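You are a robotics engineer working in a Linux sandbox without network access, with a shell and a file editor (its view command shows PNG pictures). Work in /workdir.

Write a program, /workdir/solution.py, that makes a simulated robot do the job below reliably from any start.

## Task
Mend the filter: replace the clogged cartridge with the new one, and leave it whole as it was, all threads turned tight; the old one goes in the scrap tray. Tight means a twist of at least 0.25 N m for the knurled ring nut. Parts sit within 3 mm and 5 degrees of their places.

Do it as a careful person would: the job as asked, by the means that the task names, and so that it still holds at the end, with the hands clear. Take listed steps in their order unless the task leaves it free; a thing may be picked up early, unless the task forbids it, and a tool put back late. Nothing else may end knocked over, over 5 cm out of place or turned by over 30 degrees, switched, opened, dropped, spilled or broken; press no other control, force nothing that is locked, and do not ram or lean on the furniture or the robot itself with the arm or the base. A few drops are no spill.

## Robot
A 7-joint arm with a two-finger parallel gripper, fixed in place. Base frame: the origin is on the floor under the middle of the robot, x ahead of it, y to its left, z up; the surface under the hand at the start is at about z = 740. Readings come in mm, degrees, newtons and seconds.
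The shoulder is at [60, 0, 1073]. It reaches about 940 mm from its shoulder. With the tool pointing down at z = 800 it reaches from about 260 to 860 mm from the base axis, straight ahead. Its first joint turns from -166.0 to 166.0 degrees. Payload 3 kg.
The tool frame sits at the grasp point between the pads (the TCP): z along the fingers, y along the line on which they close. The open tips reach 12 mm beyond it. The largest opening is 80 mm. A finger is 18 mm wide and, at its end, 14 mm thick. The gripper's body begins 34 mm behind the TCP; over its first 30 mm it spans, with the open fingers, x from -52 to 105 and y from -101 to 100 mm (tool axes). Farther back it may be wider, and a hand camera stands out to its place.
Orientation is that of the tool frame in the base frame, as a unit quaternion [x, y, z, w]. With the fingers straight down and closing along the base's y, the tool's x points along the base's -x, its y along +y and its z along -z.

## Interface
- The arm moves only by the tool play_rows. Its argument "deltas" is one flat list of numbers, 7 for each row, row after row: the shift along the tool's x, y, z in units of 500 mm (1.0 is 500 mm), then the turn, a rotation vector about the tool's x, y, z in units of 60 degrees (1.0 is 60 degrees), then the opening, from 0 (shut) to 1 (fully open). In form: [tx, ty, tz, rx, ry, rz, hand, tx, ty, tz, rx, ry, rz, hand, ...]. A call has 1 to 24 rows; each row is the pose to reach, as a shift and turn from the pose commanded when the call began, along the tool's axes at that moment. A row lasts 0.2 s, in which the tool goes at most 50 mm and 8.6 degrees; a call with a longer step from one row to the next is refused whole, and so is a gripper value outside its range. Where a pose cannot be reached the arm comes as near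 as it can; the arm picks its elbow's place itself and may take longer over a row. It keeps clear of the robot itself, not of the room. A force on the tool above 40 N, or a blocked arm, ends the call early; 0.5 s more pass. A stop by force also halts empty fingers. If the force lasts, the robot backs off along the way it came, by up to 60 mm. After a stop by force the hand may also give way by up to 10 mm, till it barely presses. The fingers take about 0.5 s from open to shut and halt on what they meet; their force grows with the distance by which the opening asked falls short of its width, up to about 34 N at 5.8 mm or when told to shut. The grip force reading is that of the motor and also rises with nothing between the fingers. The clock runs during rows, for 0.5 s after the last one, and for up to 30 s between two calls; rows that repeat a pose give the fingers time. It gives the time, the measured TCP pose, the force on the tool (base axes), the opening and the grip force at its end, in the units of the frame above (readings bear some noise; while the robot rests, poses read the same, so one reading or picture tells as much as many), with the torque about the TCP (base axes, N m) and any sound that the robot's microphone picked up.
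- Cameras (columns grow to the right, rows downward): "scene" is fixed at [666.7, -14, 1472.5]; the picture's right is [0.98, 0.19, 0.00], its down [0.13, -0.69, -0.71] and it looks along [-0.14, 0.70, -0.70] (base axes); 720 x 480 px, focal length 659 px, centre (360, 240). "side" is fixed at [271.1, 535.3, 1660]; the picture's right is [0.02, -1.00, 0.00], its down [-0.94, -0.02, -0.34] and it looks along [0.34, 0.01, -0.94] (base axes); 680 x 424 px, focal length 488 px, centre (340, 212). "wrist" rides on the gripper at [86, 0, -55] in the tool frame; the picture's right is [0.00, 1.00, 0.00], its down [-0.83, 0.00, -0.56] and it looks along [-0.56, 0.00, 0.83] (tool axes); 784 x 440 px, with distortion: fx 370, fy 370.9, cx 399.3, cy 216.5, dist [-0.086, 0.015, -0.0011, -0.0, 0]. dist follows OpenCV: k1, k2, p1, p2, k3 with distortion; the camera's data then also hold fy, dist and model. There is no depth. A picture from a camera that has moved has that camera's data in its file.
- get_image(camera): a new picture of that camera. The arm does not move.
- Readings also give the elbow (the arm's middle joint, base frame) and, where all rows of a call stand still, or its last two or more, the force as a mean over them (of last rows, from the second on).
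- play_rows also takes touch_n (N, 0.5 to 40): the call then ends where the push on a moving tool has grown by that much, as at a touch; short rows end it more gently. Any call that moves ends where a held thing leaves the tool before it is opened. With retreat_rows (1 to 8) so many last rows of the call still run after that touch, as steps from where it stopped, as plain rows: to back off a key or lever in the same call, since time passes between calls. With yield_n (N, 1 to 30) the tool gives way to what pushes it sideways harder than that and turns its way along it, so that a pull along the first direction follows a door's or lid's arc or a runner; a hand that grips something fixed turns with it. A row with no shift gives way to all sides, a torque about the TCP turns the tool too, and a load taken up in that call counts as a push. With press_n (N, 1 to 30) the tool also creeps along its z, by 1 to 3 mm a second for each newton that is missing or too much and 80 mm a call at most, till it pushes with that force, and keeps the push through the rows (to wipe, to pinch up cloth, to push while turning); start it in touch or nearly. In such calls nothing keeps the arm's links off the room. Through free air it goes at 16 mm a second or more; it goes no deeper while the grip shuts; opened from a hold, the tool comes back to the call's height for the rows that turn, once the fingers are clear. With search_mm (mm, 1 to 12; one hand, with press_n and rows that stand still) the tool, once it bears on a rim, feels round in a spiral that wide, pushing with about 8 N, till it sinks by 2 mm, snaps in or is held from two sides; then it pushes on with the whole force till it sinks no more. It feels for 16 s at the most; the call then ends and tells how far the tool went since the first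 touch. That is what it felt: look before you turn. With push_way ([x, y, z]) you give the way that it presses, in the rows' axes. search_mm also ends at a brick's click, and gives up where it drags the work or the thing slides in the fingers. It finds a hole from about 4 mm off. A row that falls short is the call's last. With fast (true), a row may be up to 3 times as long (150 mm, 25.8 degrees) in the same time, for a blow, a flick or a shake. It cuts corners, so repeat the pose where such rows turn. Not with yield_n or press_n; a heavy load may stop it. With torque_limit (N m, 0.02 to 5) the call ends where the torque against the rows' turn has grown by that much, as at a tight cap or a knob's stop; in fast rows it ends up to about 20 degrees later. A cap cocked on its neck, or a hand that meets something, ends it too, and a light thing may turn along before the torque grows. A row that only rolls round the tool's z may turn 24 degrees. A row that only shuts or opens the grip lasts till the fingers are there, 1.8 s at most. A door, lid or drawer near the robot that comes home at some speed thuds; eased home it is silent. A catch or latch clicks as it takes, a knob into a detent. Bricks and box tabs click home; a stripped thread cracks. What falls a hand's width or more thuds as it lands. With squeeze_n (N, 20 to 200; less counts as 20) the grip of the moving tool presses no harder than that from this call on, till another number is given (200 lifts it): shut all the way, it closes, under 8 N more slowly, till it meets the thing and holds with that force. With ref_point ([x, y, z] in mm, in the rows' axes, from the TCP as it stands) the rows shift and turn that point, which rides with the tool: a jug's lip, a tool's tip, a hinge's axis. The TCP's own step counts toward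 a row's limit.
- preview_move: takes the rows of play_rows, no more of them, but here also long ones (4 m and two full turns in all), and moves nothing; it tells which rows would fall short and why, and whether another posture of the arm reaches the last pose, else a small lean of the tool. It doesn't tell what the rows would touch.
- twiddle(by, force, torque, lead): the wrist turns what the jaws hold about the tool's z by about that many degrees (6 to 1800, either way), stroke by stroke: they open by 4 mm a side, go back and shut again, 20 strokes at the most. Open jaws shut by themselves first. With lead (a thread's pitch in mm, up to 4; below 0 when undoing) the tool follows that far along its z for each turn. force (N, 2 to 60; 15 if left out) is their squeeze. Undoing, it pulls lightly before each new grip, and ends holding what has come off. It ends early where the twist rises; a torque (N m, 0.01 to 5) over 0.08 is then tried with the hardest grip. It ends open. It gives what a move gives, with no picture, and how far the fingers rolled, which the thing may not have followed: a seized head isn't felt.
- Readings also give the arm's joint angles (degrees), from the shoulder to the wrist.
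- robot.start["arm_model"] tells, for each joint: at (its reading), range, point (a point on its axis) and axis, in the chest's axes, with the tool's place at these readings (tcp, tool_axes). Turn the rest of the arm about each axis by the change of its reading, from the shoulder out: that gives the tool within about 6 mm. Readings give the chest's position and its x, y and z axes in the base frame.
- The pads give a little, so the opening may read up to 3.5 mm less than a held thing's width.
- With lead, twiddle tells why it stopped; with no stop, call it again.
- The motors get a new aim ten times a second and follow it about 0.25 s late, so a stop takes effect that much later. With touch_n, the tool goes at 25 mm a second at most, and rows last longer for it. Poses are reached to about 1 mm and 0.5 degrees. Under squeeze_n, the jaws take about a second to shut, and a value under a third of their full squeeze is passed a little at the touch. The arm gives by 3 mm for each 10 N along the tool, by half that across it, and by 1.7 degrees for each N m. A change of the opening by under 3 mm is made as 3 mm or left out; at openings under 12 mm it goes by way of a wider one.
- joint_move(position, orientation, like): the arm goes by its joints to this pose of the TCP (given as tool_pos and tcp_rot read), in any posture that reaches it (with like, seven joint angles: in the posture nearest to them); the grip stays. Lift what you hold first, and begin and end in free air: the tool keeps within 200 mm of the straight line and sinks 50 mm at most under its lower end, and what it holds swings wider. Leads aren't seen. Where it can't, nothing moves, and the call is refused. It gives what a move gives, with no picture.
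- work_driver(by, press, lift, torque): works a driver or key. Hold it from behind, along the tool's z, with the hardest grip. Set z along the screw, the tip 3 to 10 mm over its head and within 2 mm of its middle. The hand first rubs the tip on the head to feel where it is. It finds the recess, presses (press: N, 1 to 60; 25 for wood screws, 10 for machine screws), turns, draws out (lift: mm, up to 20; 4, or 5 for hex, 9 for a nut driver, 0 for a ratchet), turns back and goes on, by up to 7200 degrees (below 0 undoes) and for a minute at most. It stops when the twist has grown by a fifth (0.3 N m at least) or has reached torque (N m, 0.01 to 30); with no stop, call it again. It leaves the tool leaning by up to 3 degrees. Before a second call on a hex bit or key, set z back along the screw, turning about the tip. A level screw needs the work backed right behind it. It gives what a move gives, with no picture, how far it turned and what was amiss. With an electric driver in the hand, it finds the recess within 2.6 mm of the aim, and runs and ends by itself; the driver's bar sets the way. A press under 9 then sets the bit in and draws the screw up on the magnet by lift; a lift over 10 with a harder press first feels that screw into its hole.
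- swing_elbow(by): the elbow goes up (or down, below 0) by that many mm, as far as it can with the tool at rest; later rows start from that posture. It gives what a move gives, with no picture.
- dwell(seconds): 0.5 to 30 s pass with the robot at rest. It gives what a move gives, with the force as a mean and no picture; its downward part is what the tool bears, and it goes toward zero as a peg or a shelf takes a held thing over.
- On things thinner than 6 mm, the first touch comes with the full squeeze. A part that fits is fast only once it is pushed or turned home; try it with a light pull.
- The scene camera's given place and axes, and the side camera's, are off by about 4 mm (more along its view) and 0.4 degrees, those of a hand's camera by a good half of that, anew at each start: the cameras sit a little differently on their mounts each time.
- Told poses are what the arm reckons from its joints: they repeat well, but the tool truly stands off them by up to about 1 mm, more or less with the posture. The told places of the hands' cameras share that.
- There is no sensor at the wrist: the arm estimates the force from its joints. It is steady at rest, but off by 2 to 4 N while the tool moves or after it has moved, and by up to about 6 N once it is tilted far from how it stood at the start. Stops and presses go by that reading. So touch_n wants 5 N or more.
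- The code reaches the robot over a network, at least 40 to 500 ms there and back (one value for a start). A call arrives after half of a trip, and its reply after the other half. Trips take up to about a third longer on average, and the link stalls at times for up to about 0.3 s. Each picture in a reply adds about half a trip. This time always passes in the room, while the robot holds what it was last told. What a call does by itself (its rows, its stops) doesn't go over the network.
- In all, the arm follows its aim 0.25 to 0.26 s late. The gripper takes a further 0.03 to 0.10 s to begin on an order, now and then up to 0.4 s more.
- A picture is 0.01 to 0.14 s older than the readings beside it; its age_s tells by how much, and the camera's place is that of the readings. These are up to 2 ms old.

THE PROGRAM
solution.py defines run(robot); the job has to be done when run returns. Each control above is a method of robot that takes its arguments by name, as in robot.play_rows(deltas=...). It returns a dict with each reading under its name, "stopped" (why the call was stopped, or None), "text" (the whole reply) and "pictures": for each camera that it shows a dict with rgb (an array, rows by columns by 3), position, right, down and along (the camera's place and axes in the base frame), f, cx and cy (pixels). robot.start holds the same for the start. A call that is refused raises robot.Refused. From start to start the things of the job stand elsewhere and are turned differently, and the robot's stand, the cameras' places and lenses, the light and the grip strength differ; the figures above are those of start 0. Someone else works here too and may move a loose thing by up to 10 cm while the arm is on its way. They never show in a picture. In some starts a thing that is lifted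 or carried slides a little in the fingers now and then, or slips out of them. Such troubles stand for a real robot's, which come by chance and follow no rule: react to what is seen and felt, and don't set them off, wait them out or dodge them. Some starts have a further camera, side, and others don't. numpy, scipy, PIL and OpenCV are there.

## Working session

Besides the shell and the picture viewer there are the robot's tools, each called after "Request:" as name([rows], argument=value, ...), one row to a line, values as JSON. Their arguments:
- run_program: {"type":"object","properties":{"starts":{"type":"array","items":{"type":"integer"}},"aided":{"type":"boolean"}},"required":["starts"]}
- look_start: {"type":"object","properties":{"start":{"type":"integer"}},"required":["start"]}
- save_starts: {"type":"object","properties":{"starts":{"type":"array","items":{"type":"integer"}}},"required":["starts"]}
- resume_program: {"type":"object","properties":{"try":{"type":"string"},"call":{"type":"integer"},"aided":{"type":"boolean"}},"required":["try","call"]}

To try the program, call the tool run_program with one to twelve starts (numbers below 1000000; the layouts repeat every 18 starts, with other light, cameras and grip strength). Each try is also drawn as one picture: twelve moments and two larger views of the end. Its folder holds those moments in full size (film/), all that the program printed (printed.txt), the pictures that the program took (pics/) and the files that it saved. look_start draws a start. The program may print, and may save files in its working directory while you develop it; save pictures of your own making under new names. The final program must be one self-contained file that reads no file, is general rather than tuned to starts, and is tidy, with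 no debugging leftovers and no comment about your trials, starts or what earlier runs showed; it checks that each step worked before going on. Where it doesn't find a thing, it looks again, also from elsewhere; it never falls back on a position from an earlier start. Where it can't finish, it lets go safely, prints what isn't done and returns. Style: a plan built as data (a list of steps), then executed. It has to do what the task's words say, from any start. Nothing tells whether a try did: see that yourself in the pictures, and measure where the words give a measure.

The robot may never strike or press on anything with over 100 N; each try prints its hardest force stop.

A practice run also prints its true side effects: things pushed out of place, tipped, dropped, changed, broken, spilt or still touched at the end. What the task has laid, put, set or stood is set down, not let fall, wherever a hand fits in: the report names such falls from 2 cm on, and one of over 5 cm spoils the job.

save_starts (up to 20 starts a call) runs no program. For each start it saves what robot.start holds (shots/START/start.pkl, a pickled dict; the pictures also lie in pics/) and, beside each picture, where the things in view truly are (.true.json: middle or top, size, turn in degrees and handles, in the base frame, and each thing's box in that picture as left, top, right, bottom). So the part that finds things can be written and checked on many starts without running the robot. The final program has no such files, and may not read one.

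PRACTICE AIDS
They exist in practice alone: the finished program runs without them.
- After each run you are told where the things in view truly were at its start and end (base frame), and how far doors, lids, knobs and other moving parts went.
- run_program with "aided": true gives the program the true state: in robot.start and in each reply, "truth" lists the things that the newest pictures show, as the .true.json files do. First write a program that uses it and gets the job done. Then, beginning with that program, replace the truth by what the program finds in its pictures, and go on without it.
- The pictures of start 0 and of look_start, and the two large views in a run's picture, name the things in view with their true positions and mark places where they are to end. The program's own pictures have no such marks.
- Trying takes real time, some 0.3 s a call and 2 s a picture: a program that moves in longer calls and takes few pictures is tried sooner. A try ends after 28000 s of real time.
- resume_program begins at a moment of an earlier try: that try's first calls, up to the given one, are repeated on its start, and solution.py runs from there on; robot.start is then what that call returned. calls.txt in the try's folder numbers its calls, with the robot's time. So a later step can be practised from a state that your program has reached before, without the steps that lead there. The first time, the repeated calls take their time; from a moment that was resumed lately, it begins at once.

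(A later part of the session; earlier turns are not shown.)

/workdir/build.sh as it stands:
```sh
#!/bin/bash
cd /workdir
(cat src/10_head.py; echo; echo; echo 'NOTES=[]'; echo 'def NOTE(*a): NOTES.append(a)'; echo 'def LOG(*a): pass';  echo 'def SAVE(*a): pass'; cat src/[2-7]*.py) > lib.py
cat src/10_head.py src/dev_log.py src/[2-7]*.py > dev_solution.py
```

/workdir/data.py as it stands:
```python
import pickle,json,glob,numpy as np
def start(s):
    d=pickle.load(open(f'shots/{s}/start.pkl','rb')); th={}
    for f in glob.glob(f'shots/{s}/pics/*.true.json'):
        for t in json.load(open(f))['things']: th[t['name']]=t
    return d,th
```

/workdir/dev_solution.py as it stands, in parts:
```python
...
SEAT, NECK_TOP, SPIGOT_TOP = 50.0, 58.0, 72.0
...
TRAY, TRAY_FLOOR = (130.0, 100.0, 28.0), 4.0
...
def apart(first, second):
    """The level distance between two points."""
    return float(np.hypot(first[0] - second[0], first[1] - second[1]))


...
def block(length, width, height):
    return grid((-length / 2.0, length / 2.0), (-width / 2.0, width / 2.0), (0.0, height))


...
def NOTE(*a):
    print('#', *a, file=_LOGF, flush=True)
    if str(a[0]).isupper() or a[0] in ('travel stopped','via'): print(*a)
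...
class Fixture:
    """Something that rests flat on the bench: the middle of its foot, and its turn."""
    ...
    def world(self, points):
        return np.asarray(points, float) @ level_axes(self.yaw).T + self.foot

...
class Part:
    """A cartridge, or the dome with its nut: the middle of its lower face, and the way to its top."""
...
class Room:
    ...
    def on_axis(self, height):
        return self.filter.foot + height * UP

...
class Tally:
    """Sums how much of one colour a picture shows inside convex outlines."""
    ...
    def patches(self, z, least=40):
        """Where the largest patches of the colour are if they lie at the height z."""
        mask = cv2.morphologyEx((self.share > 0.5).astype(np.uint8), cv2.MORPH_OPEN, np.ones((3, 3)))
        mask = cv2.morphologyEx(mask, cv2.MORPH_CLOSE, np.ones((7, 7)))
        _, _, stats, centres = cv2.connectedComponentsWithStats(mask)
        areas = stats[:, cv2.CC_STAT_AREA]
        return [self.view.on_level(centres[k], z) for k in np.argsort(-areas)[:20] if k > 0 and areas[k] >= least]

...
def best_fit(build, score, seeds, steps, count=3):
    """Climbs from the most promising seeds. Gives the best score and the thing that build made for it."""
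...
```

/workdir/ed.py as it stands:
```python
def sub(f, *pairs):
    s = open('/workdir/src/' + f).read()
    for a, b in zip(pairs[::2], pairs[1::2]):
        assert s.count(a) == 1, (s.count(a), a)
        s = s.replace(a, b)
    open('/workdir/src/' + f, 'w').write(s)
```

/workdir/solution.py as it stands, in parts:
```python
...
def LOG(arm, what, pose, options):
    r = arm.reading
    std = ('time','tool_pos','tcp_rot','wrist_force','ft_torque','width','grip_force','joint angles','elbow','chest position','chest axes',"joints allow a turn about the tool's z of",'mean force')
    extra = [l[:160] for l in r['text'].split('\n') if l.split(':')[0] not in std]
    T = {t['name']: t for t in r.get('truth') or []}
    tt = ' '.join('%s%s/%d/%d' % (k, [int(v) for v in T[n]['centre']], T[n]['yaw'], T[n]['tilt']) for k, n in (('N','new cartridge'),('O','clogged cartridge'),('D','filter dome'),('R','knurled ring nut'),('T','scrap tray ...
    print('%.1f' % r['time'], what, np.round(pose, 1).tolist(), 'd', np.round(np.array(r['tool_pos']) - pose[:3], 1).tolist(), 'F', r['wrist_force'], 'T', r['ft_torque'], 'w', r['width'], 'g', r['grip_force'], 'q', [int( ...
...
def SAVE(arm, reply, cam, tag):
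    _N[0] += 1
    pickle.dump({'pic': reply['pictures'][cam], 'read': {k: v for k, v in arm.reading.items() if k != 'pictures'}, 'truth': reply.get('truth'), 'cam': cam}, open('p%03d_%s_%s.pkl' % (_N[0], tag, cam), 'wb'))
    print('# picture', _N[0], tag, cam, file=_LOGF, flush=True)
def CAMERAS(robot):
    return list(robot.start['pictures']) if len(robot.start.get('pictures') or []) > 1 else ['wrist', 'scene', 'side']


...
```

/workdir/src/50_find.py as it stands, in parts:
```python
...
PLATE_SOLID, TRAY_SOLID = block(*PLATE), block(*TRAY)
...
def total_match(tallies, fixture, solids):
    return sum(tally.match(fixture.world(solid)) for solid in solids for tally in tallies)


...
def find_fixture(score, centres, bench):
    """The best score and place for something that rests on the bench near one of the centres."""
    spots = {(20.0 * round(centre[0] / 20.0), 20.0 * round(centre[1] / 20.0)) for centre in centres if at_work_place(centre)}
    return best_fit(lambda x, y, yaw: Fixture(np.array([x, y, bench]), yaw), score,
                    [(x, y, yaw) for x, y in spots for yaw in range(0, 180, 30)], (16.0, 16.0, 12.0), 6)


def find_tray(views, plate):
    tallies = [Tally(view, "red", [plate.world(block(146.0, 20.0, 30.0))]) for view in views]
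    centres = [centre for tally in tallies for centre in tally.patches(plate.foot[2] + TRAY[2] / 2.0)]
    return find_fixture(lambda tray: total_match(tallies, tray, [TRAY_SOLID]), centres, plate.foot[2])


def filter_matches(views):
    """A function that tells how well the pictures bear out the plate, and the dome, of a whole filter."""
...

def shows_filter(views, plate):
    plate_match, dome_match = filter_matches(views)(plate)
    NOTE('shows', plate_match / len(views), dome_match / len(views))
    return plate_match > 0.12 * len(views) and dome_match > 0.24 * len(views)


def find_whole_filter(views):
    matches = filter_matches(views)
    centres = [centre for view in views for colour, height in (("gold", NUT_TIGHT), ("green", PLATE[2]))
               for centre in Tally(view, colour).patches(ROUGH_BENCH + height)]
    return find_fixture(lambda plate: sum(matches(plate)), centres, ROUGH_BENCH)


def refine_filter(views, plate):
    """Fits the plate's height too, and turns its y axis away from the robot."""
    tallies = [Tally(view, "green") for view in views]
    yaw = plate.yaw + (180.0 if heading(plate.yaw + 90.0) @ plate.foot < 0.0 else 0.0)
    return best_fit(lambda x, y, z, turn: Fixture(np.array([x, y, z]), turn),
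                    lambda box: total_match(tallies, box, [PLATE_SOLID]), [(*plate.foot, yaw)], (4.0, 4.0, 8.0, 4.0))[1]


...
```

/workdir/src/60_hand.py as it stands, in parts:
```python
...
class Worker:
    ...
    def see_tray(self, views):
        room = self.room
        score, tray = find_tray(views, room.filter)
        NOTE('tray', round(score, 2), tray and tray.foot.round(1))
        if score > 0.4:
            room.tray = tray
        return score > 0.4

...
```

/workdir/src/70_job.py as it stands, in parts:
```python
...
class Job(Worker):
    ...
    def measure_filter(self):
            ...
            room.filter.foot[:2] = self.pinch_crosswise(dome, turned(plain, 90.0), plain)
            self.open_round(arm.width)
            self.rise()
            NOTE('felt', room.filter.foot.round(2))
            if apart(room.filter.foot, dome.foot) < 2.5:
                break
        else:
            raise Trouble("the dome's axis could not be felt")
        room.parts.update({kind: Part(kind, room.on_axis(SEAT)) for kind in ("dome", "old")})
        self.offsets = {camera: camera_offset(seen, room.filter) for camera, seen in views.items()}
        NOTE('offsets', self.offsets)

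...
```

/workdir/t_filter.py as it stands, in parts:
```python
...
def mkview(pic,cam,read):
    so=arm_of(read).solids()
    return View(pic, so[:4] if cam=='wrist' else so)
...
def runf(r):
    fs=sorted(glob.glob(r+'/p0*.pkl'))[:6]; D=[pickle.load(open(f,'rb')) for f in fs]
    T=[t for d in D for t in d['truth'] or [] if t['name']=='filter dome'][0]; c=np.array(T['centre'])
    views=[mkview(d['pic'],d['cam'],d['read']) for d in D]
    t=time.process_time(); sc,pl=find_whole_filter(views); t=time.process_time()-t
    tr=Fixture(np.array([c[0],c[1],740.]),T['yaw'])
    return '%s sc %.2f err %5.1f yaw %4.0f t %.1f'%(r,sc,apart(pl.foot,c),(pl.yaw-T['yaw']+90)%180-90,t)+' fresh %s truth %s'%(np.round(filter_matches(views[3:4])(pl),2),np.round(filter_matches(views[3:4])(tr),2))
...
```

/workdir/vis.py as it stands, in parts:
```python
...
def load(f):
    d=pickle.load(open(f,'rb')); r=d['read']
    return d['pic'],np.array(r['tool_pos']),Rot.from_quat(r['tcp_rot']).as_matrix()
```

View /workdir/v/t.png

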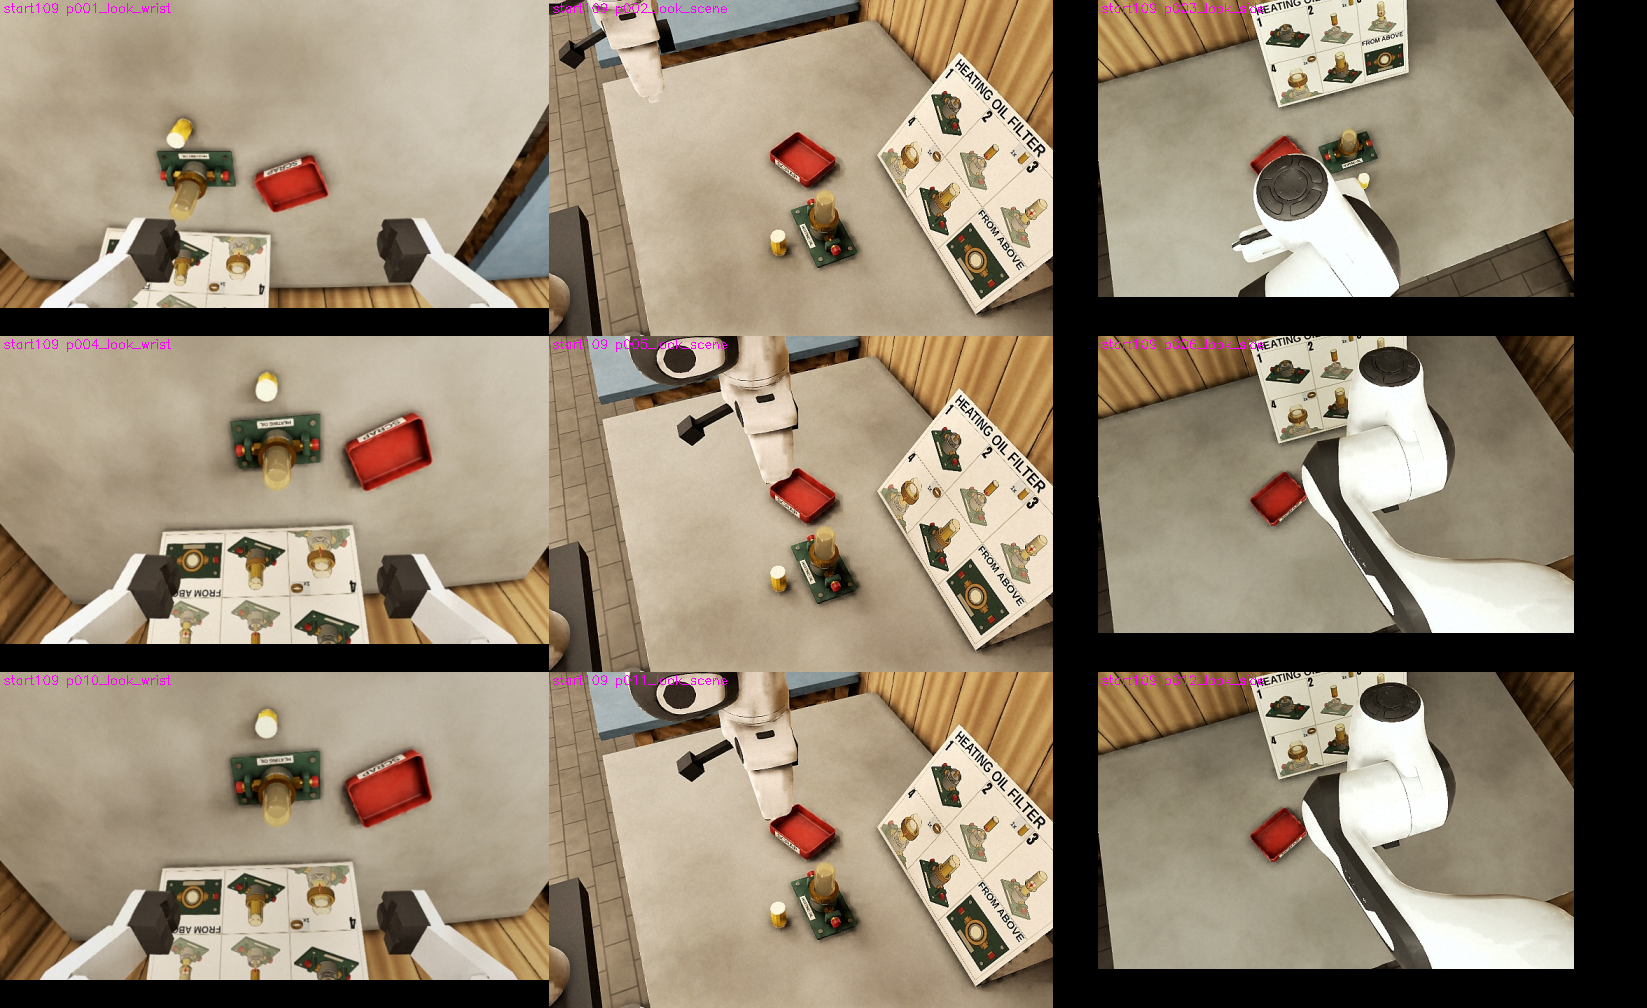

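```bash
cd /workdir; python3 - <<'E'
from ed import sub
sub('50_find.py','''def shows_filter(views, plate):
    plate_match, dome_match = filter_matches(views)(plate)
''','''def shows_filter(views, plate):
    """Whether the pictures show the whole filter there, give or take the cameras' errors."""
    matches = filter_matches(views)
    _, near = best_fit(lambda x, y: Fixture(plate.world([x, y, 0.0]), plate.yaw),
                       lambda box: sum(matches(box)) - apart(box.foot, plate.foot) / 200.0, [(0.0, 0.0)], (3.0, 3.0))
    plate_match, dome_match = matches(near)
''',
'''def find_tray(views, plate):
    tallies = [Tally(view, "red", [plate.world(block(146.0, 20.0, 30.0))]) for view in views]
    centres = [centre for tally in tallies for centre in tally.patches(plate.foot[2] + TRAY[2] / 2.0)]
    return find_fixture(lambda tray: total_match(tallies, tray, [TRAY_SOLID]), centres, plate.foot[2])
''','''def find_tray(views, plate, known):
    """The best score and place for the tray; a known place stands unless another fits clearly better."""
    tallies = [Tally(view, "red", [plate.world(block(146.0, 20.0, 30.0))]) for view in views]
    centres = [centre for tally in tallies for centre in tally.patches(plate.foot[2] + TRAY[2] / 2.0)]
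    score, tray = find_fixture(lambda box: total_match(tallies, box, [TRAY_SOLID]), centres, plate.foot[2])
    NOTE('trayfit', round(score, 2), known and round(total_match(tallies, known, [TRAY_SOLID]), 2))
    return score, known if known and total_match(tallies, known, [TRAY_SOLID]) > 0.75 * score else tray
''')
sub('60_hand.py','find_tray(views, room.filter)','find_tray(views, room.filter, room.tray)')
E
./build.sh; cat > t_shows.py <<'E'
import glob,pickle,numpy as np,lib
from lib import *
from t_filter import mkview
from multiprocessing import Pool
def f(r):
    fs=sorted(glob.glob(r+'/p0*.pkl'))[:6]; D=[pickle.load(open(f,'rb')) for f in fs]
    views=[mkview(d['pic'],d['cam'],d['read']) for d in D]
    plate=refine_filter(views,find_whole_filter(views)[1]); NOTES.clear(); shows_filter(views[3:4],plate); a=NOTES[-1][1:]
    # false candidates: best fits in the fresh view far from the truth
    m=filter_matches(views[3:4]); cs=[c for col,h in (("gold",53),("green",6)) for c in Tally(views[3],col).patches(740+h) if apart(c,plate.foot)>130]
    sc,fp=find_fixture(lambda p: sum(m(p)) if apart(p.foot,plate.foot)>100 else -1,cs,740.)
    b=(0,0)
    if fp: shows_filter(views[3:4],fp); b=NOTES[-1][1:]
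    return '%s true %.2f %.2f false %.2f %.2f'%(r,*a,*b)
def tr(r):
    fs=sorted(glob.glob(r+'/p0*.pkl')); D=[pickle.load(open(f,'rb')) for f in fs]
with Pool(4) as p:
    for l in p.imap(f,sorted(glob.glob('runs/01[79]_*'))): print(l)
E
python3 t_shows.py
```

```text
runs/017_start1 true 0.31 0.45 false 0.06 0.06
runs/017_start15 true 0.30 0.45 false 0.03 0.07
runs/017_start39 true 0.32 0.49 false 0.08 0.04
runs/017_start41 true 0.31 0.45 false 0.10 0.02
runs/017_start43 true 0.30 0.48 false 0.09 0.05
runs/017_start44 true 0.36 0.49 false 0.31 -0.13
runs/017_start47 true 0.32 0.46 false 0.08 0.05
runs/017_start49 true 0.34 0.47 false 0.08 0.04
runs/017_start53 true 0.35 0.46 false 0.08 0.04
runs/017_start9 true 0.28 0.45 false 0.24 -0.13
runs/019_start100 true 0.31 0.48 false 0.33 -0.11
runs/019_start101 true 0.34 0.45 false 0.08 0.09
runs/019_start102 true 0.33 0.46 false 0.09 0.06
runs/019_start103 true 0.34 0.47 false 0.06 0.03
runs/019_start104 true 0.34 0.49 false 0.07 0.03
runs/019_start105 true 0.27 0.45 false 0.00 0.09
runs/019_start106 true 0.30 0.49 false 0.07 0.04
runs/019_start107 true 0.32 0.48 false 0.07 0.04
runs/019_start108 true 0.34 0.45 false 0.08 0.04
runs/019_start109 true 0.30 0.47 false 0.06 0.05
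runs/019_start110 true 0.32 0.50 false 0.09 0.07
runs/019_start111 true 0.34 0.47 false 0.09 0.05
```

```bash
cd /workdir; python3 - <<'E'
from ed import sub
sub('70_job.py','''        room.parts.update({kind: Part(kind, room.on_axis(SEAT)) for kind in ("dome", "old")})
''','''        room.parts, room.tray = {kind: Part(kind, room.on_axis(SEAT)) for kind in ("dome", "old")}, None
''')
import data
print([s for s in range(38) if 'side' not in data.start(s)[0]['pictures']])
E
for d in runs/01[3-9]_*; do [ -f $d/log.txt ] && { grep -q "look side" $d/log.txt || echo "no side $d"; }; done; grep -E "R\[" runs/018_start43/log.txt | tail -1 | grep -oE "[NODRT]\[[^]]*\]/[-0-9]*/[0-9]*"; grep -n -A8 "DROP" runs/018_start43/log.txt | cut -c1-40,150-330
```

```text
[]
no side runs/013_start4
N[542, -408, 767]/-73/0
O[640, -150, 817]/-90/0
D[589, -380, 763]/-81/94
R[503, -154, 749]/42/180
T[638, 96, 754]/-71/0
192:# DROP dome row 2 of 15 [ 600. -149.
193-# trouble injected slip
194-345.7 play [510.1, -148.7, 1050.5, 1, 57, 2]  N[542, -408, 767]/-73/0 O[640, -150, 817]/-90/0 D[589, -380, 763]/-81/94 R[503, -154, 749]/42/180 T[638, 96, 754]/-71/0 
195-# step set the dome and its nut asid
196-347.3 play [509.8, -149.2, 1051.0, 1, 57, 2]  N[542, -408, 767]/-73/0 O[640, -150, 817]/-90/0 D[589, -380, 763]/-81/94 R[503, -154, 749]/42/180 T[638, 96, 754]/-71/0 
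197-350.6 play [579.9, -149.0, 875.5, 125, 28]  N[542, -408, 767]/-73/0 O[640, -150, 817]/-90/0 D[589, -380, 763]/-81/94 R[503, -154, 749]/42/180 T[638, 96, 754]/-71/0 
198-# picture 17 look wrist
199-354.4 play [579.9, -149.0, 865.5, 20, -46]  N[542, -408, 767]/-73/0 O[640, -150, 817]/-90/0 D[589, -380, 763]/-81/94 R[503, -154, 749]/42/180 T[638, 96, 754]/-71/0 
200-# picture 18 look wrist
```

```bash
cd /workdir; cat > final.sh <<'E'
#!/bin/bash
cd /workdir
cat src/10_head.py src/[2-7]*.py | grep -vE '^\s*(LOG|NOTE|SAVE)\(' | sed 's/CAMERAS(robot)/robot.start["pictures"]/' > final_solution.py
python3 -m py_compile final_solution.py && wc -l final_solution.py
E
chmod +x final.sh; ./final.sh; python3 -m pyflakes final_solution.py 2>&1 | head; awk 'length>120' final_solution.py | wc -l; awk 'length>130' final_solution.py | wc -l; grep -nE "LOG|NOTE|SAVE" final_solution.py; cp final_solution.py solution.py
```

```text
1516 final_solution.py
python3.13: No module named pyflakes
27
7
```

Request:
run_program(starts=[1000,1001,1002,1003,1004,1005,1006,1007,1008,1009,1010,1011])

```text
start 1000: the program ran to its end; ended at 813 s after 392 calls; force stops 0; side effects: none; picture: runs/021_start1000/film.png
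truly, at the start (base frame, mm): new cartridge middle [679.0, 233.0, 767.0], turned 116.0 degrees; filter dome middle [590.0, 250.0, 827.0], turned -90.0 degrees; knurled ring nut middle [590.0, 250.0, 793.0], turned -90.0 degrees; clogged cartridge middle [590.0, 250.0, 817.0], turned -90.0 degrees; oilf scrap top [592.0, 420.0, 744.0], turned -101.0 degrees
truly, at the end (base frame, mm): new cartridge middle [590.0, 250.0, 817.0], turned 116.0 degrees; filter dome middle [590.0, 250.0, 827.0], turned -83.0 degrees; knurled ring nut middle [590.0, 250.0, 793.0], turned -38.0 degrees; clogged cartridge middle [596.0, 419.0, 771.0], turned -107.0 degrees; oilf scrap top [592.0, 420.0, 744.0], turned -101.0 degrees; scrap tray middle [592.0, 420.0, 754.0], turned -101.0 degrees

start 1001: the program ran to its end; ended at 978 s after 444 calls; force stops 1, the hardest at 54 N; side effects: none; picture: runs/021_start1001/film.png
truly, at the start (base frame, mm): new cartridge middle [602.0, 274.0, 767.0], turned 145.0 degrees; filter dome middle [665.0, 382.0, 827.0], turned -45.0 degrees; knurled ring nut middle [665.0, 382.0, 793.0], turned -45.0 degrees; clogged cartridge middle [665.0, 382.0, 817.0], turned -45.0 degrees; oilf scrap top [515.0, 508.0, 744.0], turned -4.0 degrees; scrap tray middle [515.0, 508.0, 754.0], turned -4.0 degrees
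truly, at the end (base frame, mm): new cartridge middle [665.0, 382.0, 817.0], turned 146.0 degrees; filter dome middle [665.0, 382.0, 827.0], turned -38.0 degrees; knurled ring nut middle [665.0, 382.0, 793.0], turned -11.0 degrees; clogged cartridge middle [516.0, 511.0, 771.0], turned -15.0 degrees; oilf scrap top [515.0, 508.0, 744.0], turned -4.0 degrees; scrap tray middle [515.0, 508.0, 754.0], turned -4.0 degrees
Trouble while trying to undo the ring nut: the nut does not turn

start 1002: the program ran to its end; ended at 872 s after 456 calls; force stops 0; side effects: none; picture: runs/021_start1002/film.png
truly, at the start (base frame, mm): new cartridge middle [683.0, 608.0, 767.0], turned -142.0 degrees; filter dome middle [559.0, 488.0, 827.0], turned -45.0 degrees; knurled ring nut middle [559.0, 488.0, 793.0], turned -45.0 degrees; clogged cartridge middle [559.0, 488.0, 817.0], turned -45.0 degrees; oilf scrap top [454.0, 628.0, 744.0], turned -40.0 degrees; scrap tray middle [454.0, 628.0, 754.0], turned -40.0 degrees
truly, at the end (base frame, mm): new cartridge middle [559.0, 488.0, 817.0], turned -145.0 degrees; filter dome middle [558.0, 488.0, 827.0], turned -45.0 degrees; knurled ring nut middle [559.0, 488.0, 793.0], turned 2.0 degrees; clogged cartridge middle [461.0, 602.0, 771.0], turned -49.0 degrees; oilf scrap top [454.0, 628.0, 744.0], turned -40.0 degrees; scrap tray middle [454.0, 628.0, 754.0], turned -40.0 degrees
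Trouble while trying to fit the new cartridge: stopped in row 6: the held thing left the tool; the commanded pose is now the measured one

start 1003: the program ran to its end; ended at 907 s after 397 calls; force stops 0; side effects: none; picture: runs/021_start1003/film.png
truly, at the start (base frame, mm): new cartridge middle [603.0, 164.0, 767.0], turned -18.0 degrees; filter dome middle [594.0, 382.0, 827.0], turned -45.0 degrees; knurled ring nut middle [594.0, 382.0, 793.0], turned -45.0 degrees; clogged cartridge middle [594.0, 382.0, 817.0], turned -45.0 degrees; oilf scrap top [476.0, 562.0, 744.0], turned -9.0 degrees; scrap tray middle [476.0, 562.0, 754.0], turned -9.0 degrees
truly, at the end (base frame, mm): new cartridge middle [593.0, 382.0, 817.0], turned -22.0 degrees; filter dome middle [594.0, 381.0, 827.0], turned -42.0 degrees; knurled ring nut middle [594.0, 382.0, 793.0], turned -10.0 degrees; clogged cartridge middle [478.0, 563.0, 771.0], turned -27.0 degrees; oilf scrap top [476.0, 562.0, 744.0], turned -9.0 degrees; scrap tray middle [476.0, 562.0, 754.0], turned -9.0 degrees

start 1004: the program ran to its end; ended at 951 s after 410 calls; force stops 0; side effects: none; picture: runs/021_start1004/film.png
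truly, at the start (base frame, mm): new cartridge middle [818.0, 270.0, 767.0], turned 118.0 degrees; filter dome middle [665.0, 382.0, 827.0], turned -45.0 degrees; knurled ring nut middle [665.0, 382.0, 793.0], turned -45.0 degrees; clogged cartridge middle [665.0, 382.0, 817.0], turned -45.0 degrees; oilf scrap top [412.0, 497.0, 744.0], turned -10.0 degrees
truly, at the end (base frame, mm): new cartridge middle [665.0, 382.0, 817.0], turned 116.0 degrees; filter dome middle [664.0, 382.0, 827.0], turned -45.0 degrees; knurled ring nut middle [665.0, 382.0, 793.0], turned -38.0 degrees; clogged cartridge middle [413.0, 495.0, 771.0], turned -23.0 degrees; oilf scrap top [412.0, 497.0, 744.0], turned -10.0 degrees; scrap tray middle [412.0, 497.0, 754.0], turned -10.0 degrees; leaflet middle [856.0, 520.0, 873.0], turned -29.0 degrees

start 1005: the program ran to its end; ended at 895 s after 417 calls; force stops 0; side effects: none; picture: runs/021_start1005/film.png
truly, at the start (base frame, mm): new cartridge middle [688.0, 402.0, 767.0], turned -92.0 degrees; filter dome middle [594.0, 523.0, 827.0], turned -45.0 degrees; knurled ring nut middle [594.0, 523.0, 793.0], turned -45.0 degrees; clogged cartridge middle [594.0, 523.0, 817.0], turned -45.0 degrees; oilf scrap top [491.0, 680.0, 744.0], turned -54.0 degrees
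truly, at the end (base frame, mm): new cartridge middle [594.0, 524.0, 817.0], turned -91.0 degrees; filter dome middle [595.0, 523.0, 827.0], turned -44.0 degrees; knurled ring nut middle [594.0, 523.0, 793.0], turned -35.0 degrees; clogged cartridge middle [496.0, 684.0, 771.0], turned -46.0 degrees; oilf scrap top [491.0, 680.0, 744.0], turned -54.0 degrees; scrap tray middle [491.0, 680.0, 754.0], turned -54.0 degrees

start 1006: the program ran to its end; ended at 975 s after 471 calls; force stops 1, the hardest at 40 N; side effects: none; picture: runs/021_start1006/film.png
truly, at the start (base frame, mm): new cartridge middle [678.0, 539.0, 767.0], turned -80.0 degrees; filter dome middle [665.0, 382.0, 827.0], turned -45.0 degrees; knurled ring nut middle [665.0, 382.0, 793.0], turned -45.0 degrees; clogged cartridge middle [665.0, 382.0, 817.0], turned -45.0 degrees; oilf scrap top [448.0, 552.0, 744.0], turned -66.0 degrees; scrap tray middle [448.0, 552.0, 754.0], turned -66.0 degrees
truly, at the end (base frame, mm): new cartridge middle [665.0, 382.0, 817.0], turned -79.0 degrees; filter dome middle [664.0, 382.0, 827.0], turned -46.0 degrees; knurled ring nut middle [665.0, 382.0, 793.0], turned -25.0 degrees; clogged cartridge middle [450.0, 555.0, 771.0], turned -53.0 degrees; oilf scrap top [448.0, 552.0, 744.0], turned -66.0 degrees; scrap tray middle [448.0, 552.0, 754.0], turned -66.0 degrees
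Trouble while trying to undo the ring nut: the nut does not turn

start 1007: the program ran to its end; ended at 843 s after 392 calls; force stops 0; side effects: none; picture: runs/021_start1007/film.png
truly, at the start (base frame, mm): new cartridge middle [742.0, 271.0, 767.0], turned -105.0 degrees; filter dome middle [629.0, 346.0, 827.0], turned -45.0 degrees; knurled ring nut middle [629.0, 346.0, 793.0], turned -45.0 degrees; clogged cartridge middle [629.0, 346.0, 817.0], turned -45.0 degrees; oilf scrap top [410.0, 462.0, 744.0], turned -55.0 degrees; scrap tray middle [410.0, 462.0, 754.0], turned -55.0 degrees
truly, at the end (base frame, mm): new cartridge middle [630.0, 347.0, 817.0], turned -103.0 degrees; filter dome middle [630.0, 347.0, 827.0], turned -47.0 degrees; knurled ring nut middle [629.0, 346.0, 793.0], turned -6.0 degrees; clogged cartridge middle [413.0, 463.0, 771.0], turned -40.0 degrees; oilf scrap top [410.0, 462.0, 744.0], turned -55.0 degrees; scrap tray middle [410.0, 462.0, 754.0], turned -55.0 degrees

start 1008: the program ran to its end; ended at 880 s after 435 calls; force stops 1, the hardest at 45 N; side effects: none; picture: runs/021_start1008/film.png
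truly, at the start (base frame, mm): new cartridge middle [760.0, 477.0, 767.0], turned 65.0 degrees; filter dome middle [594.0, 523.0, 827.0], turned -45.0 degrees; knurled ring nut middle [594.0, 523.0, 793.0], turned -45.0 degrees; clogged cartridge middle [594.0, 523.0, 817.0], turned -45.0 degrees; oilf scrap top [424.0, 633.0, 744.0], turned -73.0 degrees
truly, at the end (base frame, mm): new cartridge middle [594.0, 524.0, 817.0], turned 64.0 degrees; filter dome middle [594.0, 523.0, 827.0], turned -45.0 degrees; knurled ring nut middle [594.0, 523.0, 793.0], turned -36.0 degrees; clogged cartridge middle [425.0, 633.0, 771.0], turned -44.0 degrees; oilf scrap top [424.0, 633.0, 744.0], turned -73.0 degrees; scrap tray middle [424.0, 633.0, 754.0], turned -73.0 degrees
Trouble while trying to undo the ring nut: the nut does not turn

start 1009: the program ran to its end; ended at 803 s after 426 calls; force stops 0; side effects: none; picture: runs/021_start1009/film.png
truly, at the start (base frame, mm): new cartridge middle [539.0, -56.0, 767.0], turned 127.0 degrees; filter dome middle [640.0, -50.0, 827.0], turned -90.0 degrees; knurled ring nut middle [640.0, -50.0, 793.0], turned -90.0 degrees; clogged cartridge middle [640.0, -50.0, 817.0], turned -90.0 degrees; oilf scrap top [671.0, 145.0, 744.0], turned -66.0 degrees; scrap tray middle [671.0, 145.0, 754.0], turned -66.0 degrees
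truly, at the end (base frame, mm): new cartridge middle [640.0, -50.0, 817.0], turned 128.0 degrees; filter dome middle [640.0, -50.0, 827.0], turned -92.0 degrees; knurled ring nut middle [640.0, -50.0, 793.0], turned -43.0 degrees; clogged cartridge middle [673.0, 144.0, 771.0], turned -85.0 degrees; oilf scrap top [671.0, 145.0, 744.0], turned -66.0 degrees; scrap tray middle [671.0, 145.0, 754.0], turned -66.0 degrees

start 1010: the program ran to its end; ended at 865 s after 434 calls; force stops 0; side effects: none; picture: runs/021_start1010/film.png
truly, at the start (base frame, mm): new cartridge middle [775.0, -322.0, 767.0], turned 144.0 degrees; filter dome middle [640.0, -150.0, 827.0], turned -90.0 degrees; knurled ring nut middle [640.0, -150.0, 793.0], turned -90.0 degrees; clogged cartridge middle [640.0, -150.0, 817.0], turned -90.0 degrees; oilf scrap top [579.0, 111.0, 744.0], turned -63.0 degrees
truly, at the end (base frame, mm): new cartridge middle [640.0, -150.0, 817.0], turned 150.0 degrees; filter dome middle [640.0, -150.0, 827.0], turned -93.0 degrees; knurled ring nut middle [640.0, -150.0, 793.0], turned -31.0 degrees; clogged cartridge middle [582.0, 108.0, 771.0], turned -66.0 degrees; oilf scrap top [579.0, 111.0, 744.0], turned -63.0 degrees; scrap tray middle [579.0, 111.0, 754.0], turned -63.0 degrees

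start 1011: the program ran to its end; ended at 838 s after 404 calls; force stops 0; side effects: none; picture: runs/021_start1011/film.png
truly, at the start (base frame, mm): new cartridge middle [682.0, 276.0, 767.0], turned 169.0 degrees; filter dome middle [594.0, 382.0, 827.0], turned -45.0 degrees; knurled ring nut middle [594.0, 382.0, 793.0], turned -45.0 degrees; clogged cartridge middle [594.0, 382.0, 817.0], turned -45.0 degrees; oilf scrap top [426.0, 487.0, 744.0], turned -40.0 degrees; scrap tray middle [426.0, 487.0, 754.0], turned -40.0 degrees
truly, at the end (base frame, mm): new cartridge middle [595.0, 382.0, 817.0], turned 171.0 degrees; filter dome middle [593.0, 382.0, 827.0], turned -45.0 degrees; knurled ring nut middle [594.0, 382.0, 793.0], turned -10.0 degrees; clogged cartridge middle [428.0, 489.0, 771.0], turned -41.0 degrees; oilf scrap top [426.0, 487.0, 744.0], turned -40.0 degrees; scrap tray middle [426.0, 487.0, 754.0], turned -40.0 degrees
```

```bash
cd /workdir; ls runs/021_start1001 runs/021_start1001/pics | head -20; cat runs/021_start1001/printed.txt; sed -n 50,110p runs/021_start1001/calls.txt | tr '\n' ';'; ./build.sh; (cat dev_solution.py; echo "del PLAN[5:]") > solution.py
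```

```text
runs/021_start1001:
calls.txt
film
film.png
pics
printed.txt
solution.py

runs/021_start1001/pics:
000_scene.json
000_scene.png
000_side.json
000_side.png
000_wrist.json
000_wrist.png
001_wrist.json
001_wrist.png
002_scene.json
002_scene.png
003_side.json
Trouble while trying to undo the ring nut: the nut does not turn
50 85.4 s preview_move;51 88.2 s play_rows;52 88.5 s get_image;53 89.1 s get_image;54 89.6 s get_image;55 92.4 s play_rows;56 92.8 s preview_move;57 96.2 s play_rows;58 96.5 s get_image;59 97.2 s preview_move;60 100.8 s play_rows;61 101.1 s get_image;62 102.3 s get_image;63 102.8 s get_image;64 104.4 s preview_move;65 107.0 s play_rows;66 107.2 s get_image;67 109.1 s play_rows;68 110.3 s play_rows;69 113.0 s play_rows;70 115.0 s play_rows;71 116.3 s play_rows;72 117.6 s play_rows;73 118.1 s preview_move;74 119.7 s play_rows;75 123.2 s play_rows;76 124.5 s play_rows;77 126.1 s play_rows;78 127.5 s play_rows;79 127.9 s preview_move;80 132.3 s play_rows;81 134.1 s play_rows;82 136.7 s play_rows;83 140.4 s play_rows;84 141.8 s play_rows;85 143.0 s play_rows;86 146.4 s play_rows;87 150.0 s play_rows;88 151.5 s play_rows;89 152.8 s play_rows;90 156.2 s play_rows;91 160.5 s play_rows;92 161.9 s play_rows;93 163.2 s play_rows;94 167.3 s play_rows;95 171.0 s play_rows;96 172.4 s play_rows;97 173.6 s play_rows;98 176.9 s play_rows;99 180.7 s play_rows;100 182.1 s play_rows;101 183.4 s play_rows;102 186.9 s play_rows;103 190.8 s play_rows;104 192.1 s play_rows;105 194.4 s play_rows;106 196.7 s dwell;107 198.9 s swing_elbow;108 199.4 s preview_move;109 205.0 s play_rows;110 206.8 s play_rows;
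```

Request:
run_program(starts=[1001,1006,1008], aided=true)

```text
start 1001: the program ran to its end; ended at 416 s after 201 calls; force stops 0; side effects: none; picture: runs/022_start1001/film.png
truly, at the start (base frame, mm): new cartridge middle [602.0, 274.0, 767.0], turned 145.0 degrees; filter dome middle [665.0, 382.0, 827.0], turned -45.0 degrees; knurled ring nut middle [665.0, 382.0, 793.0], turned -45.0 degrees; clogged cartridge middle [665.0, 382.0, 817.0], turned -45.0 degrees; oilf scrap top [515.0, 508.0, 744.0], turned -4.0 degrees; scrap tray middle [515.0, 508.0, 754.0], turned -4.0 degrees
truly, at the end (base frame, mm): new cartridge middle [590.0, 273.0, 767.0], turned 146.0 degrees; filter dome middle [664.0, 382.0, 827.0], turned -35.0 degrees; knurled ring nut middle [664.0, 382.0, 804.0], turned 169.0 degrees; clogged cartridge middle [665.0, 382.0, 817.0], turned -45.0 degrees; oilf scrap top [515.0, 508.0, 744.0], turned -4.0 degrees; scrap tray middle [515.0, 508.0, 754.0], turned -4.0 degrees; leaflet middle [806.0, 657.0, 873.0], turned -34.0 degrees

start 1006: the program ran to its end; ended at 352 s after 167 calls; force stops 0; side effects: none; picture: runs/022_start1006/film.png
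truly, at the start (base frame, mm): new cartridge middle [678.0, 539.0, 767.0], turned -80.0 degrees; filter dome middle [665.0, 382.0, 827.0], turned -45.0 degrees; knurled ring nut middle [665.0, 382.0, 793.0], turned -45.0 degrees; clogged cartridge middle [665.0, 382.0, 817.0], turned -45.0 degrees; oilf scrap top [448.0, 552.0, 744.0], turned -66.0 degrees; scrap tray middle [448.0, 552.0, 754.0], turned -66.0 degrees
truly, at the end (base frame, mm): new cartridge middle [678.0, 539.0, 767.0], turned -80.0 degrees; filter dome middle [665.0, 382.0, 827.0], turned -45.0 degrees; knurled ring nut middle [665.0, 382.0, 804.0], turned 156.0 degrees; clogged cartridge middle [665.0, 382.0, 817.0], turned -45.0 degrees; oilf scrap top [448.0, 552.0, 744.0], turned -66.0 degrees; scrap tray middle [448.0, 552.0, 754.0], turned -66.0 degrees; leaflet middle [877.0, 616.0, 873.0], turned -32.0 degrees

start 1008: the program ran to its end; ended at 358 s after 178 calls; force stops 0; side effects: none; picture: runs/022_start1008/film.png
truly, at the start (base frame, mm): new cartridge middle [760.0, 477.0, 767.0], turned 65.0 degrees; filter dome middle [594.0, 523.0, 827.0], turned -45.0 degrees; knurled ring nut middle [594.0, 523.0, 793.0], turned -45.0 degrees; clogged cartridge middle [594.0, 523.0, 817.0], turned -45.0 degrees; oilf scrap top [424.0, 633.0, 744.0], turned -73.0 degrees
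truly, at the end (base frame, mm): new cartridge middle [760.0, 477.0, 767.0], turned 65.0 degrees; filter dome middle [594.0, 523.0, 827.0], turned -45.0 degrees; knurled ring nut middle [594.0, 523.0, 804.0], turned 157.0 degrees; clogged cartridge middle [594.0, 523.0, 817.0], turned -45.0 degrees; oilf scrap top [424.0, 633.0, 744.0], turned -73.0 degrees; scrap tray middle [424.0, 633.0, 754.0], turned -73.0 degrees; leaflet middle [717.0, 805.0, 873.0], turned -36.0 degrees
```

```bash
cd /workdir; cat > solution.py <<'E'
def run(robot):
    print(robot.start['text'])
    print([ (t['name'],t['centre'],t['yaw'],t['tilt']) for t in robot.start.get('truth') or []])
    for c in ('wrist','scene','side'): robot.get_image(camera=c)
E
for r in 1006 1008; do n=$(grep -n dwell runs/021_start$r/calls.txt | head -1 | cut -d: -f1); sed -n "$((n-40)),$((n+1))p" runs/021_start$r/calls.txt | tr '\n' ';'; echo; done
```

```text
44 62.0 s play_rows;45 62.4 s preview_move;46 67.4 s play_rows;47 69.0 s play_rows;48 71.6 s play_rows;49 75.2 s play_rows;50 76.6 s play_rows;51 77.8 s play_rows;52 81.0 s play_rows;53 84.8 s play_rows;54 86.2 s play_rows;55 87.3 s play_rows;56 90.5 s play_rows;57 94.1 s play_rows;58 95.5 s play_rows;59 96.6 s play_rows;60 99.8 s play_rows;61 103.7 s play_rows;62 105.1 s play_rows;63 106.3 s play_rows;64 109.5 s play_rows;65 113.1 s play_rows;66 114.5 s play_rows;67 115.6 s play_rows;68 119.1 s play_rows;69 123.3 s play_rows;70 124.6 s play_rows;71 125.8 s play_rows;72 129.5 s play_rows;73 133.3 s play_rows;74 134.7 s play_rows;75 135.8 s play_rows;76 139.0 s play_rows;77 142.9 s play_rows;78 144.2 s play_rows;79 145.4 s play_rows;80 148.8 s play_rows;81 152.6 s play_rows;82 154.8 s play_rows;83 156.9 s play_rows;84 159.2 s dwell;85 161.2 s swing_elbow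;
51 75.1 s play_rows;52 75.2 s get_image;53 75.5 s get_image;54 75.8 s get_image;55 78.4 s play_rows;56 78.7 s preview_move;57 83.7 s play_rows;58 85.3 s play_rows;59 87.8 s play_rows;60 91.3 s play_rows;61 92.5 s play_rows;62 93.5 s play_rows;63 96.5 s play_rows;64 100.1 s play_rows;65 101.4 s play_rows;66 102.4 s play_rows;67 105.4 s play_rows;68 109.0 s play_rows;69 110.2 s play_rows;70 111.3 s play_rows;71 114.5 s play_rows;72 118.4 s play_rows;73 119.7 s play_rows;74 120.7 s play_rows;75 124.6 s play_rows;76 128.2 s play_rows;77 129.4 s play_rows;78 130.5 s play_rows;79 133.3 s play_rows;80 137.0 s play_rows;81 138.2 s play_rows;82 139.2 s play_rows;83 142.3 s play_rows;84 146.1 s play_rows;85 147.3 s play_rows;86 148.3 s play_rows;87 151.7 s play_rows;88 155.6 s play_rows;89 157.7 s play_rows;90 159.7 s play_rows;91 161.8 s dwell;92 162.7 s swing_elbow;
```

Request:
resume_program(try="021_start1001", call=103, aided=true)

```text
start 1001: the program crashed; ended at 191 s after 0 calls; force stops 1, the hardest at 54 N; side effects: oilf ring is still touched; picture: runs/023_start1001/film.png
truly, at the start (base frame, mm): new cartridge middle [602.0, 274.0, 767.0], turned 145.0 degrees; filter dome middle [665.0, 382.0, 827.0], turned -45.0 degrees; knurled ring nut middle [665.0, 382.0, 793.0], turned -45.0 degrees; clogged cartridge middle [665.0, 382.0, 817.0], turned -45.0 degrees; oilf scrap top [515.0, 508.0, 744.0], turned -4.0 degrees; scrap tray middle [515.0, 508.0, 754.0], turned -4.0 degrees
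truly, at the end (base frame, mm): new cartridge middle [590.0, 273.0, 767.0], turned 146.0 degrees; filter dome middle [665.0, 382.0, 827.0], turned -45.0 degrees; knurled ring nut middle [665.0, 382.0, 796.0], turned 11.0 degrees; clogged cartridge middle [665.0, 382.0, 817.0], turned -45.0 degrees; oilf scrap top [515.0, 508.0, 744.0], turned -4.0 degrees; scrap tray middle [515.0, 508.0, 754.0], turned -4.0 degrees; leaflet middle [806.0, 657.0, 873.0], turned -34.0 degrees
time: 190.8
tool_pos: [655.4, 381.8, 793.2]
tcp_rot: [0.892, -0.003, 0.452, 0.001]
wrist_force: [-0.9, 2.0, -0.4]
ft_torque: [0.0, -0.15, 0.11]
width: 58.5
grip_force: 36.7
joint angles: [78.4, 66.8, -57.1, 94.9, -92.7, -4.4, -22.8]
elbow: [190.1, 288.0, 1156.0]
joints allow a turn about the tool's z of: [150.0, -180.0]
chest position: [0.1, -0.0, 1073.0]
chest axes: [[1.0, -0.0001, -0.0001], [0.0001, 1.0, -0.0002], [0.0001, 0.0002, 1.0]]
stops so far: 1, the hardest at 54 N
stopped in row 13: the force on the tool passed its limit at 54 N (the readings are from after the stop); the commanded pose is now the measured one
Traceback (most recent call last):
  File "solution.py", line 3, in run
    print([ (t['name'],t['centre'],t['yaw'],t['tilt']) for t in robot.start.get('truth') or []])
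                       ~^^^^^^^^^^
KeyError: 'centre'
```

Request:
resume_program(try="021_start1001", call=102, aided=true)

```text
start 1001: the program crashed; ended at 187 s after 0 calls; force stops 0; side effects: none; picture: runs/024_start1001/film.png
truly, at the start (base frame, mm): new cartridge middle [602.0, 274.0, 767.0], turned 145.0 degrees; filter dome middle [665.0, 382.0, 827.0], turned -45.0 degrees; knurled ring nut middle [665.0, 382.0, 793.0], turned -45.0 degrees; clogged cartridge middle [665.0, 382.0, 817.0], turned -45.0 degrees; oilf scrap top [515.0, 508.0, 744.0], turned -4.0 degrees; scrap tray middle [515.0, 508.0, 754.0], turned -4.0 degrees
truly, at the end (base frame, mm): new cartridge middle [590.0, 273.0, 767.0], turned 146.0 degrees; filter dome middle [665.0, 382.0, 827.0], turned -45.0 degrees; knurled ring nut middle [665.0, 382.0, 795.0], turned -57.0 degrees; clogged cartridge middle [665.0, 382.0, 817.0], turned -45.0 degrees; oilf scrap top [515.0, 508.0, 744.0], turned -4.0 degrees; scrap tray middle [515.0, 508.0, 754.0], turned -4.0 degrees; leaflet middle [806.0, 657.0, 873.0], turned -34.0 degrees
time: 186.9
tool_pos: [661.9, 386.6, 798.2]
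tcp_rot: [0.757, -0.461, 0.395, 0.242]
wrist_force: [-1.5, -2.3, 0.3]
ft_torque: [0.18, 0.02, 0.39]
width: 72.5
grip_force: 0.0
joint angles: [61.2, 68.6, -27.5, 63.9, -27.1, 73.1, -58.3]
elbow: [248.1, 263.0, 1120.0]
joints allow a turn about the tool's z of: [200.0, -160.0]
chest position: [-0.0, -0.1, 1073.0]
chest axes: [[1.0, 0.0, 0.0], [0.0, 1.0, 0.0], [0.0, 0.0, 1.0]]
Traceback (most recent call last):
  File "solution.py", line 3, in run
    print([ (t['name'],t['centre'],t['yaw'],t['tilt']) for t in robot.start.get('truth') or []])
                       ~^^^^^^^^^^
KeyError: 'centre'
```

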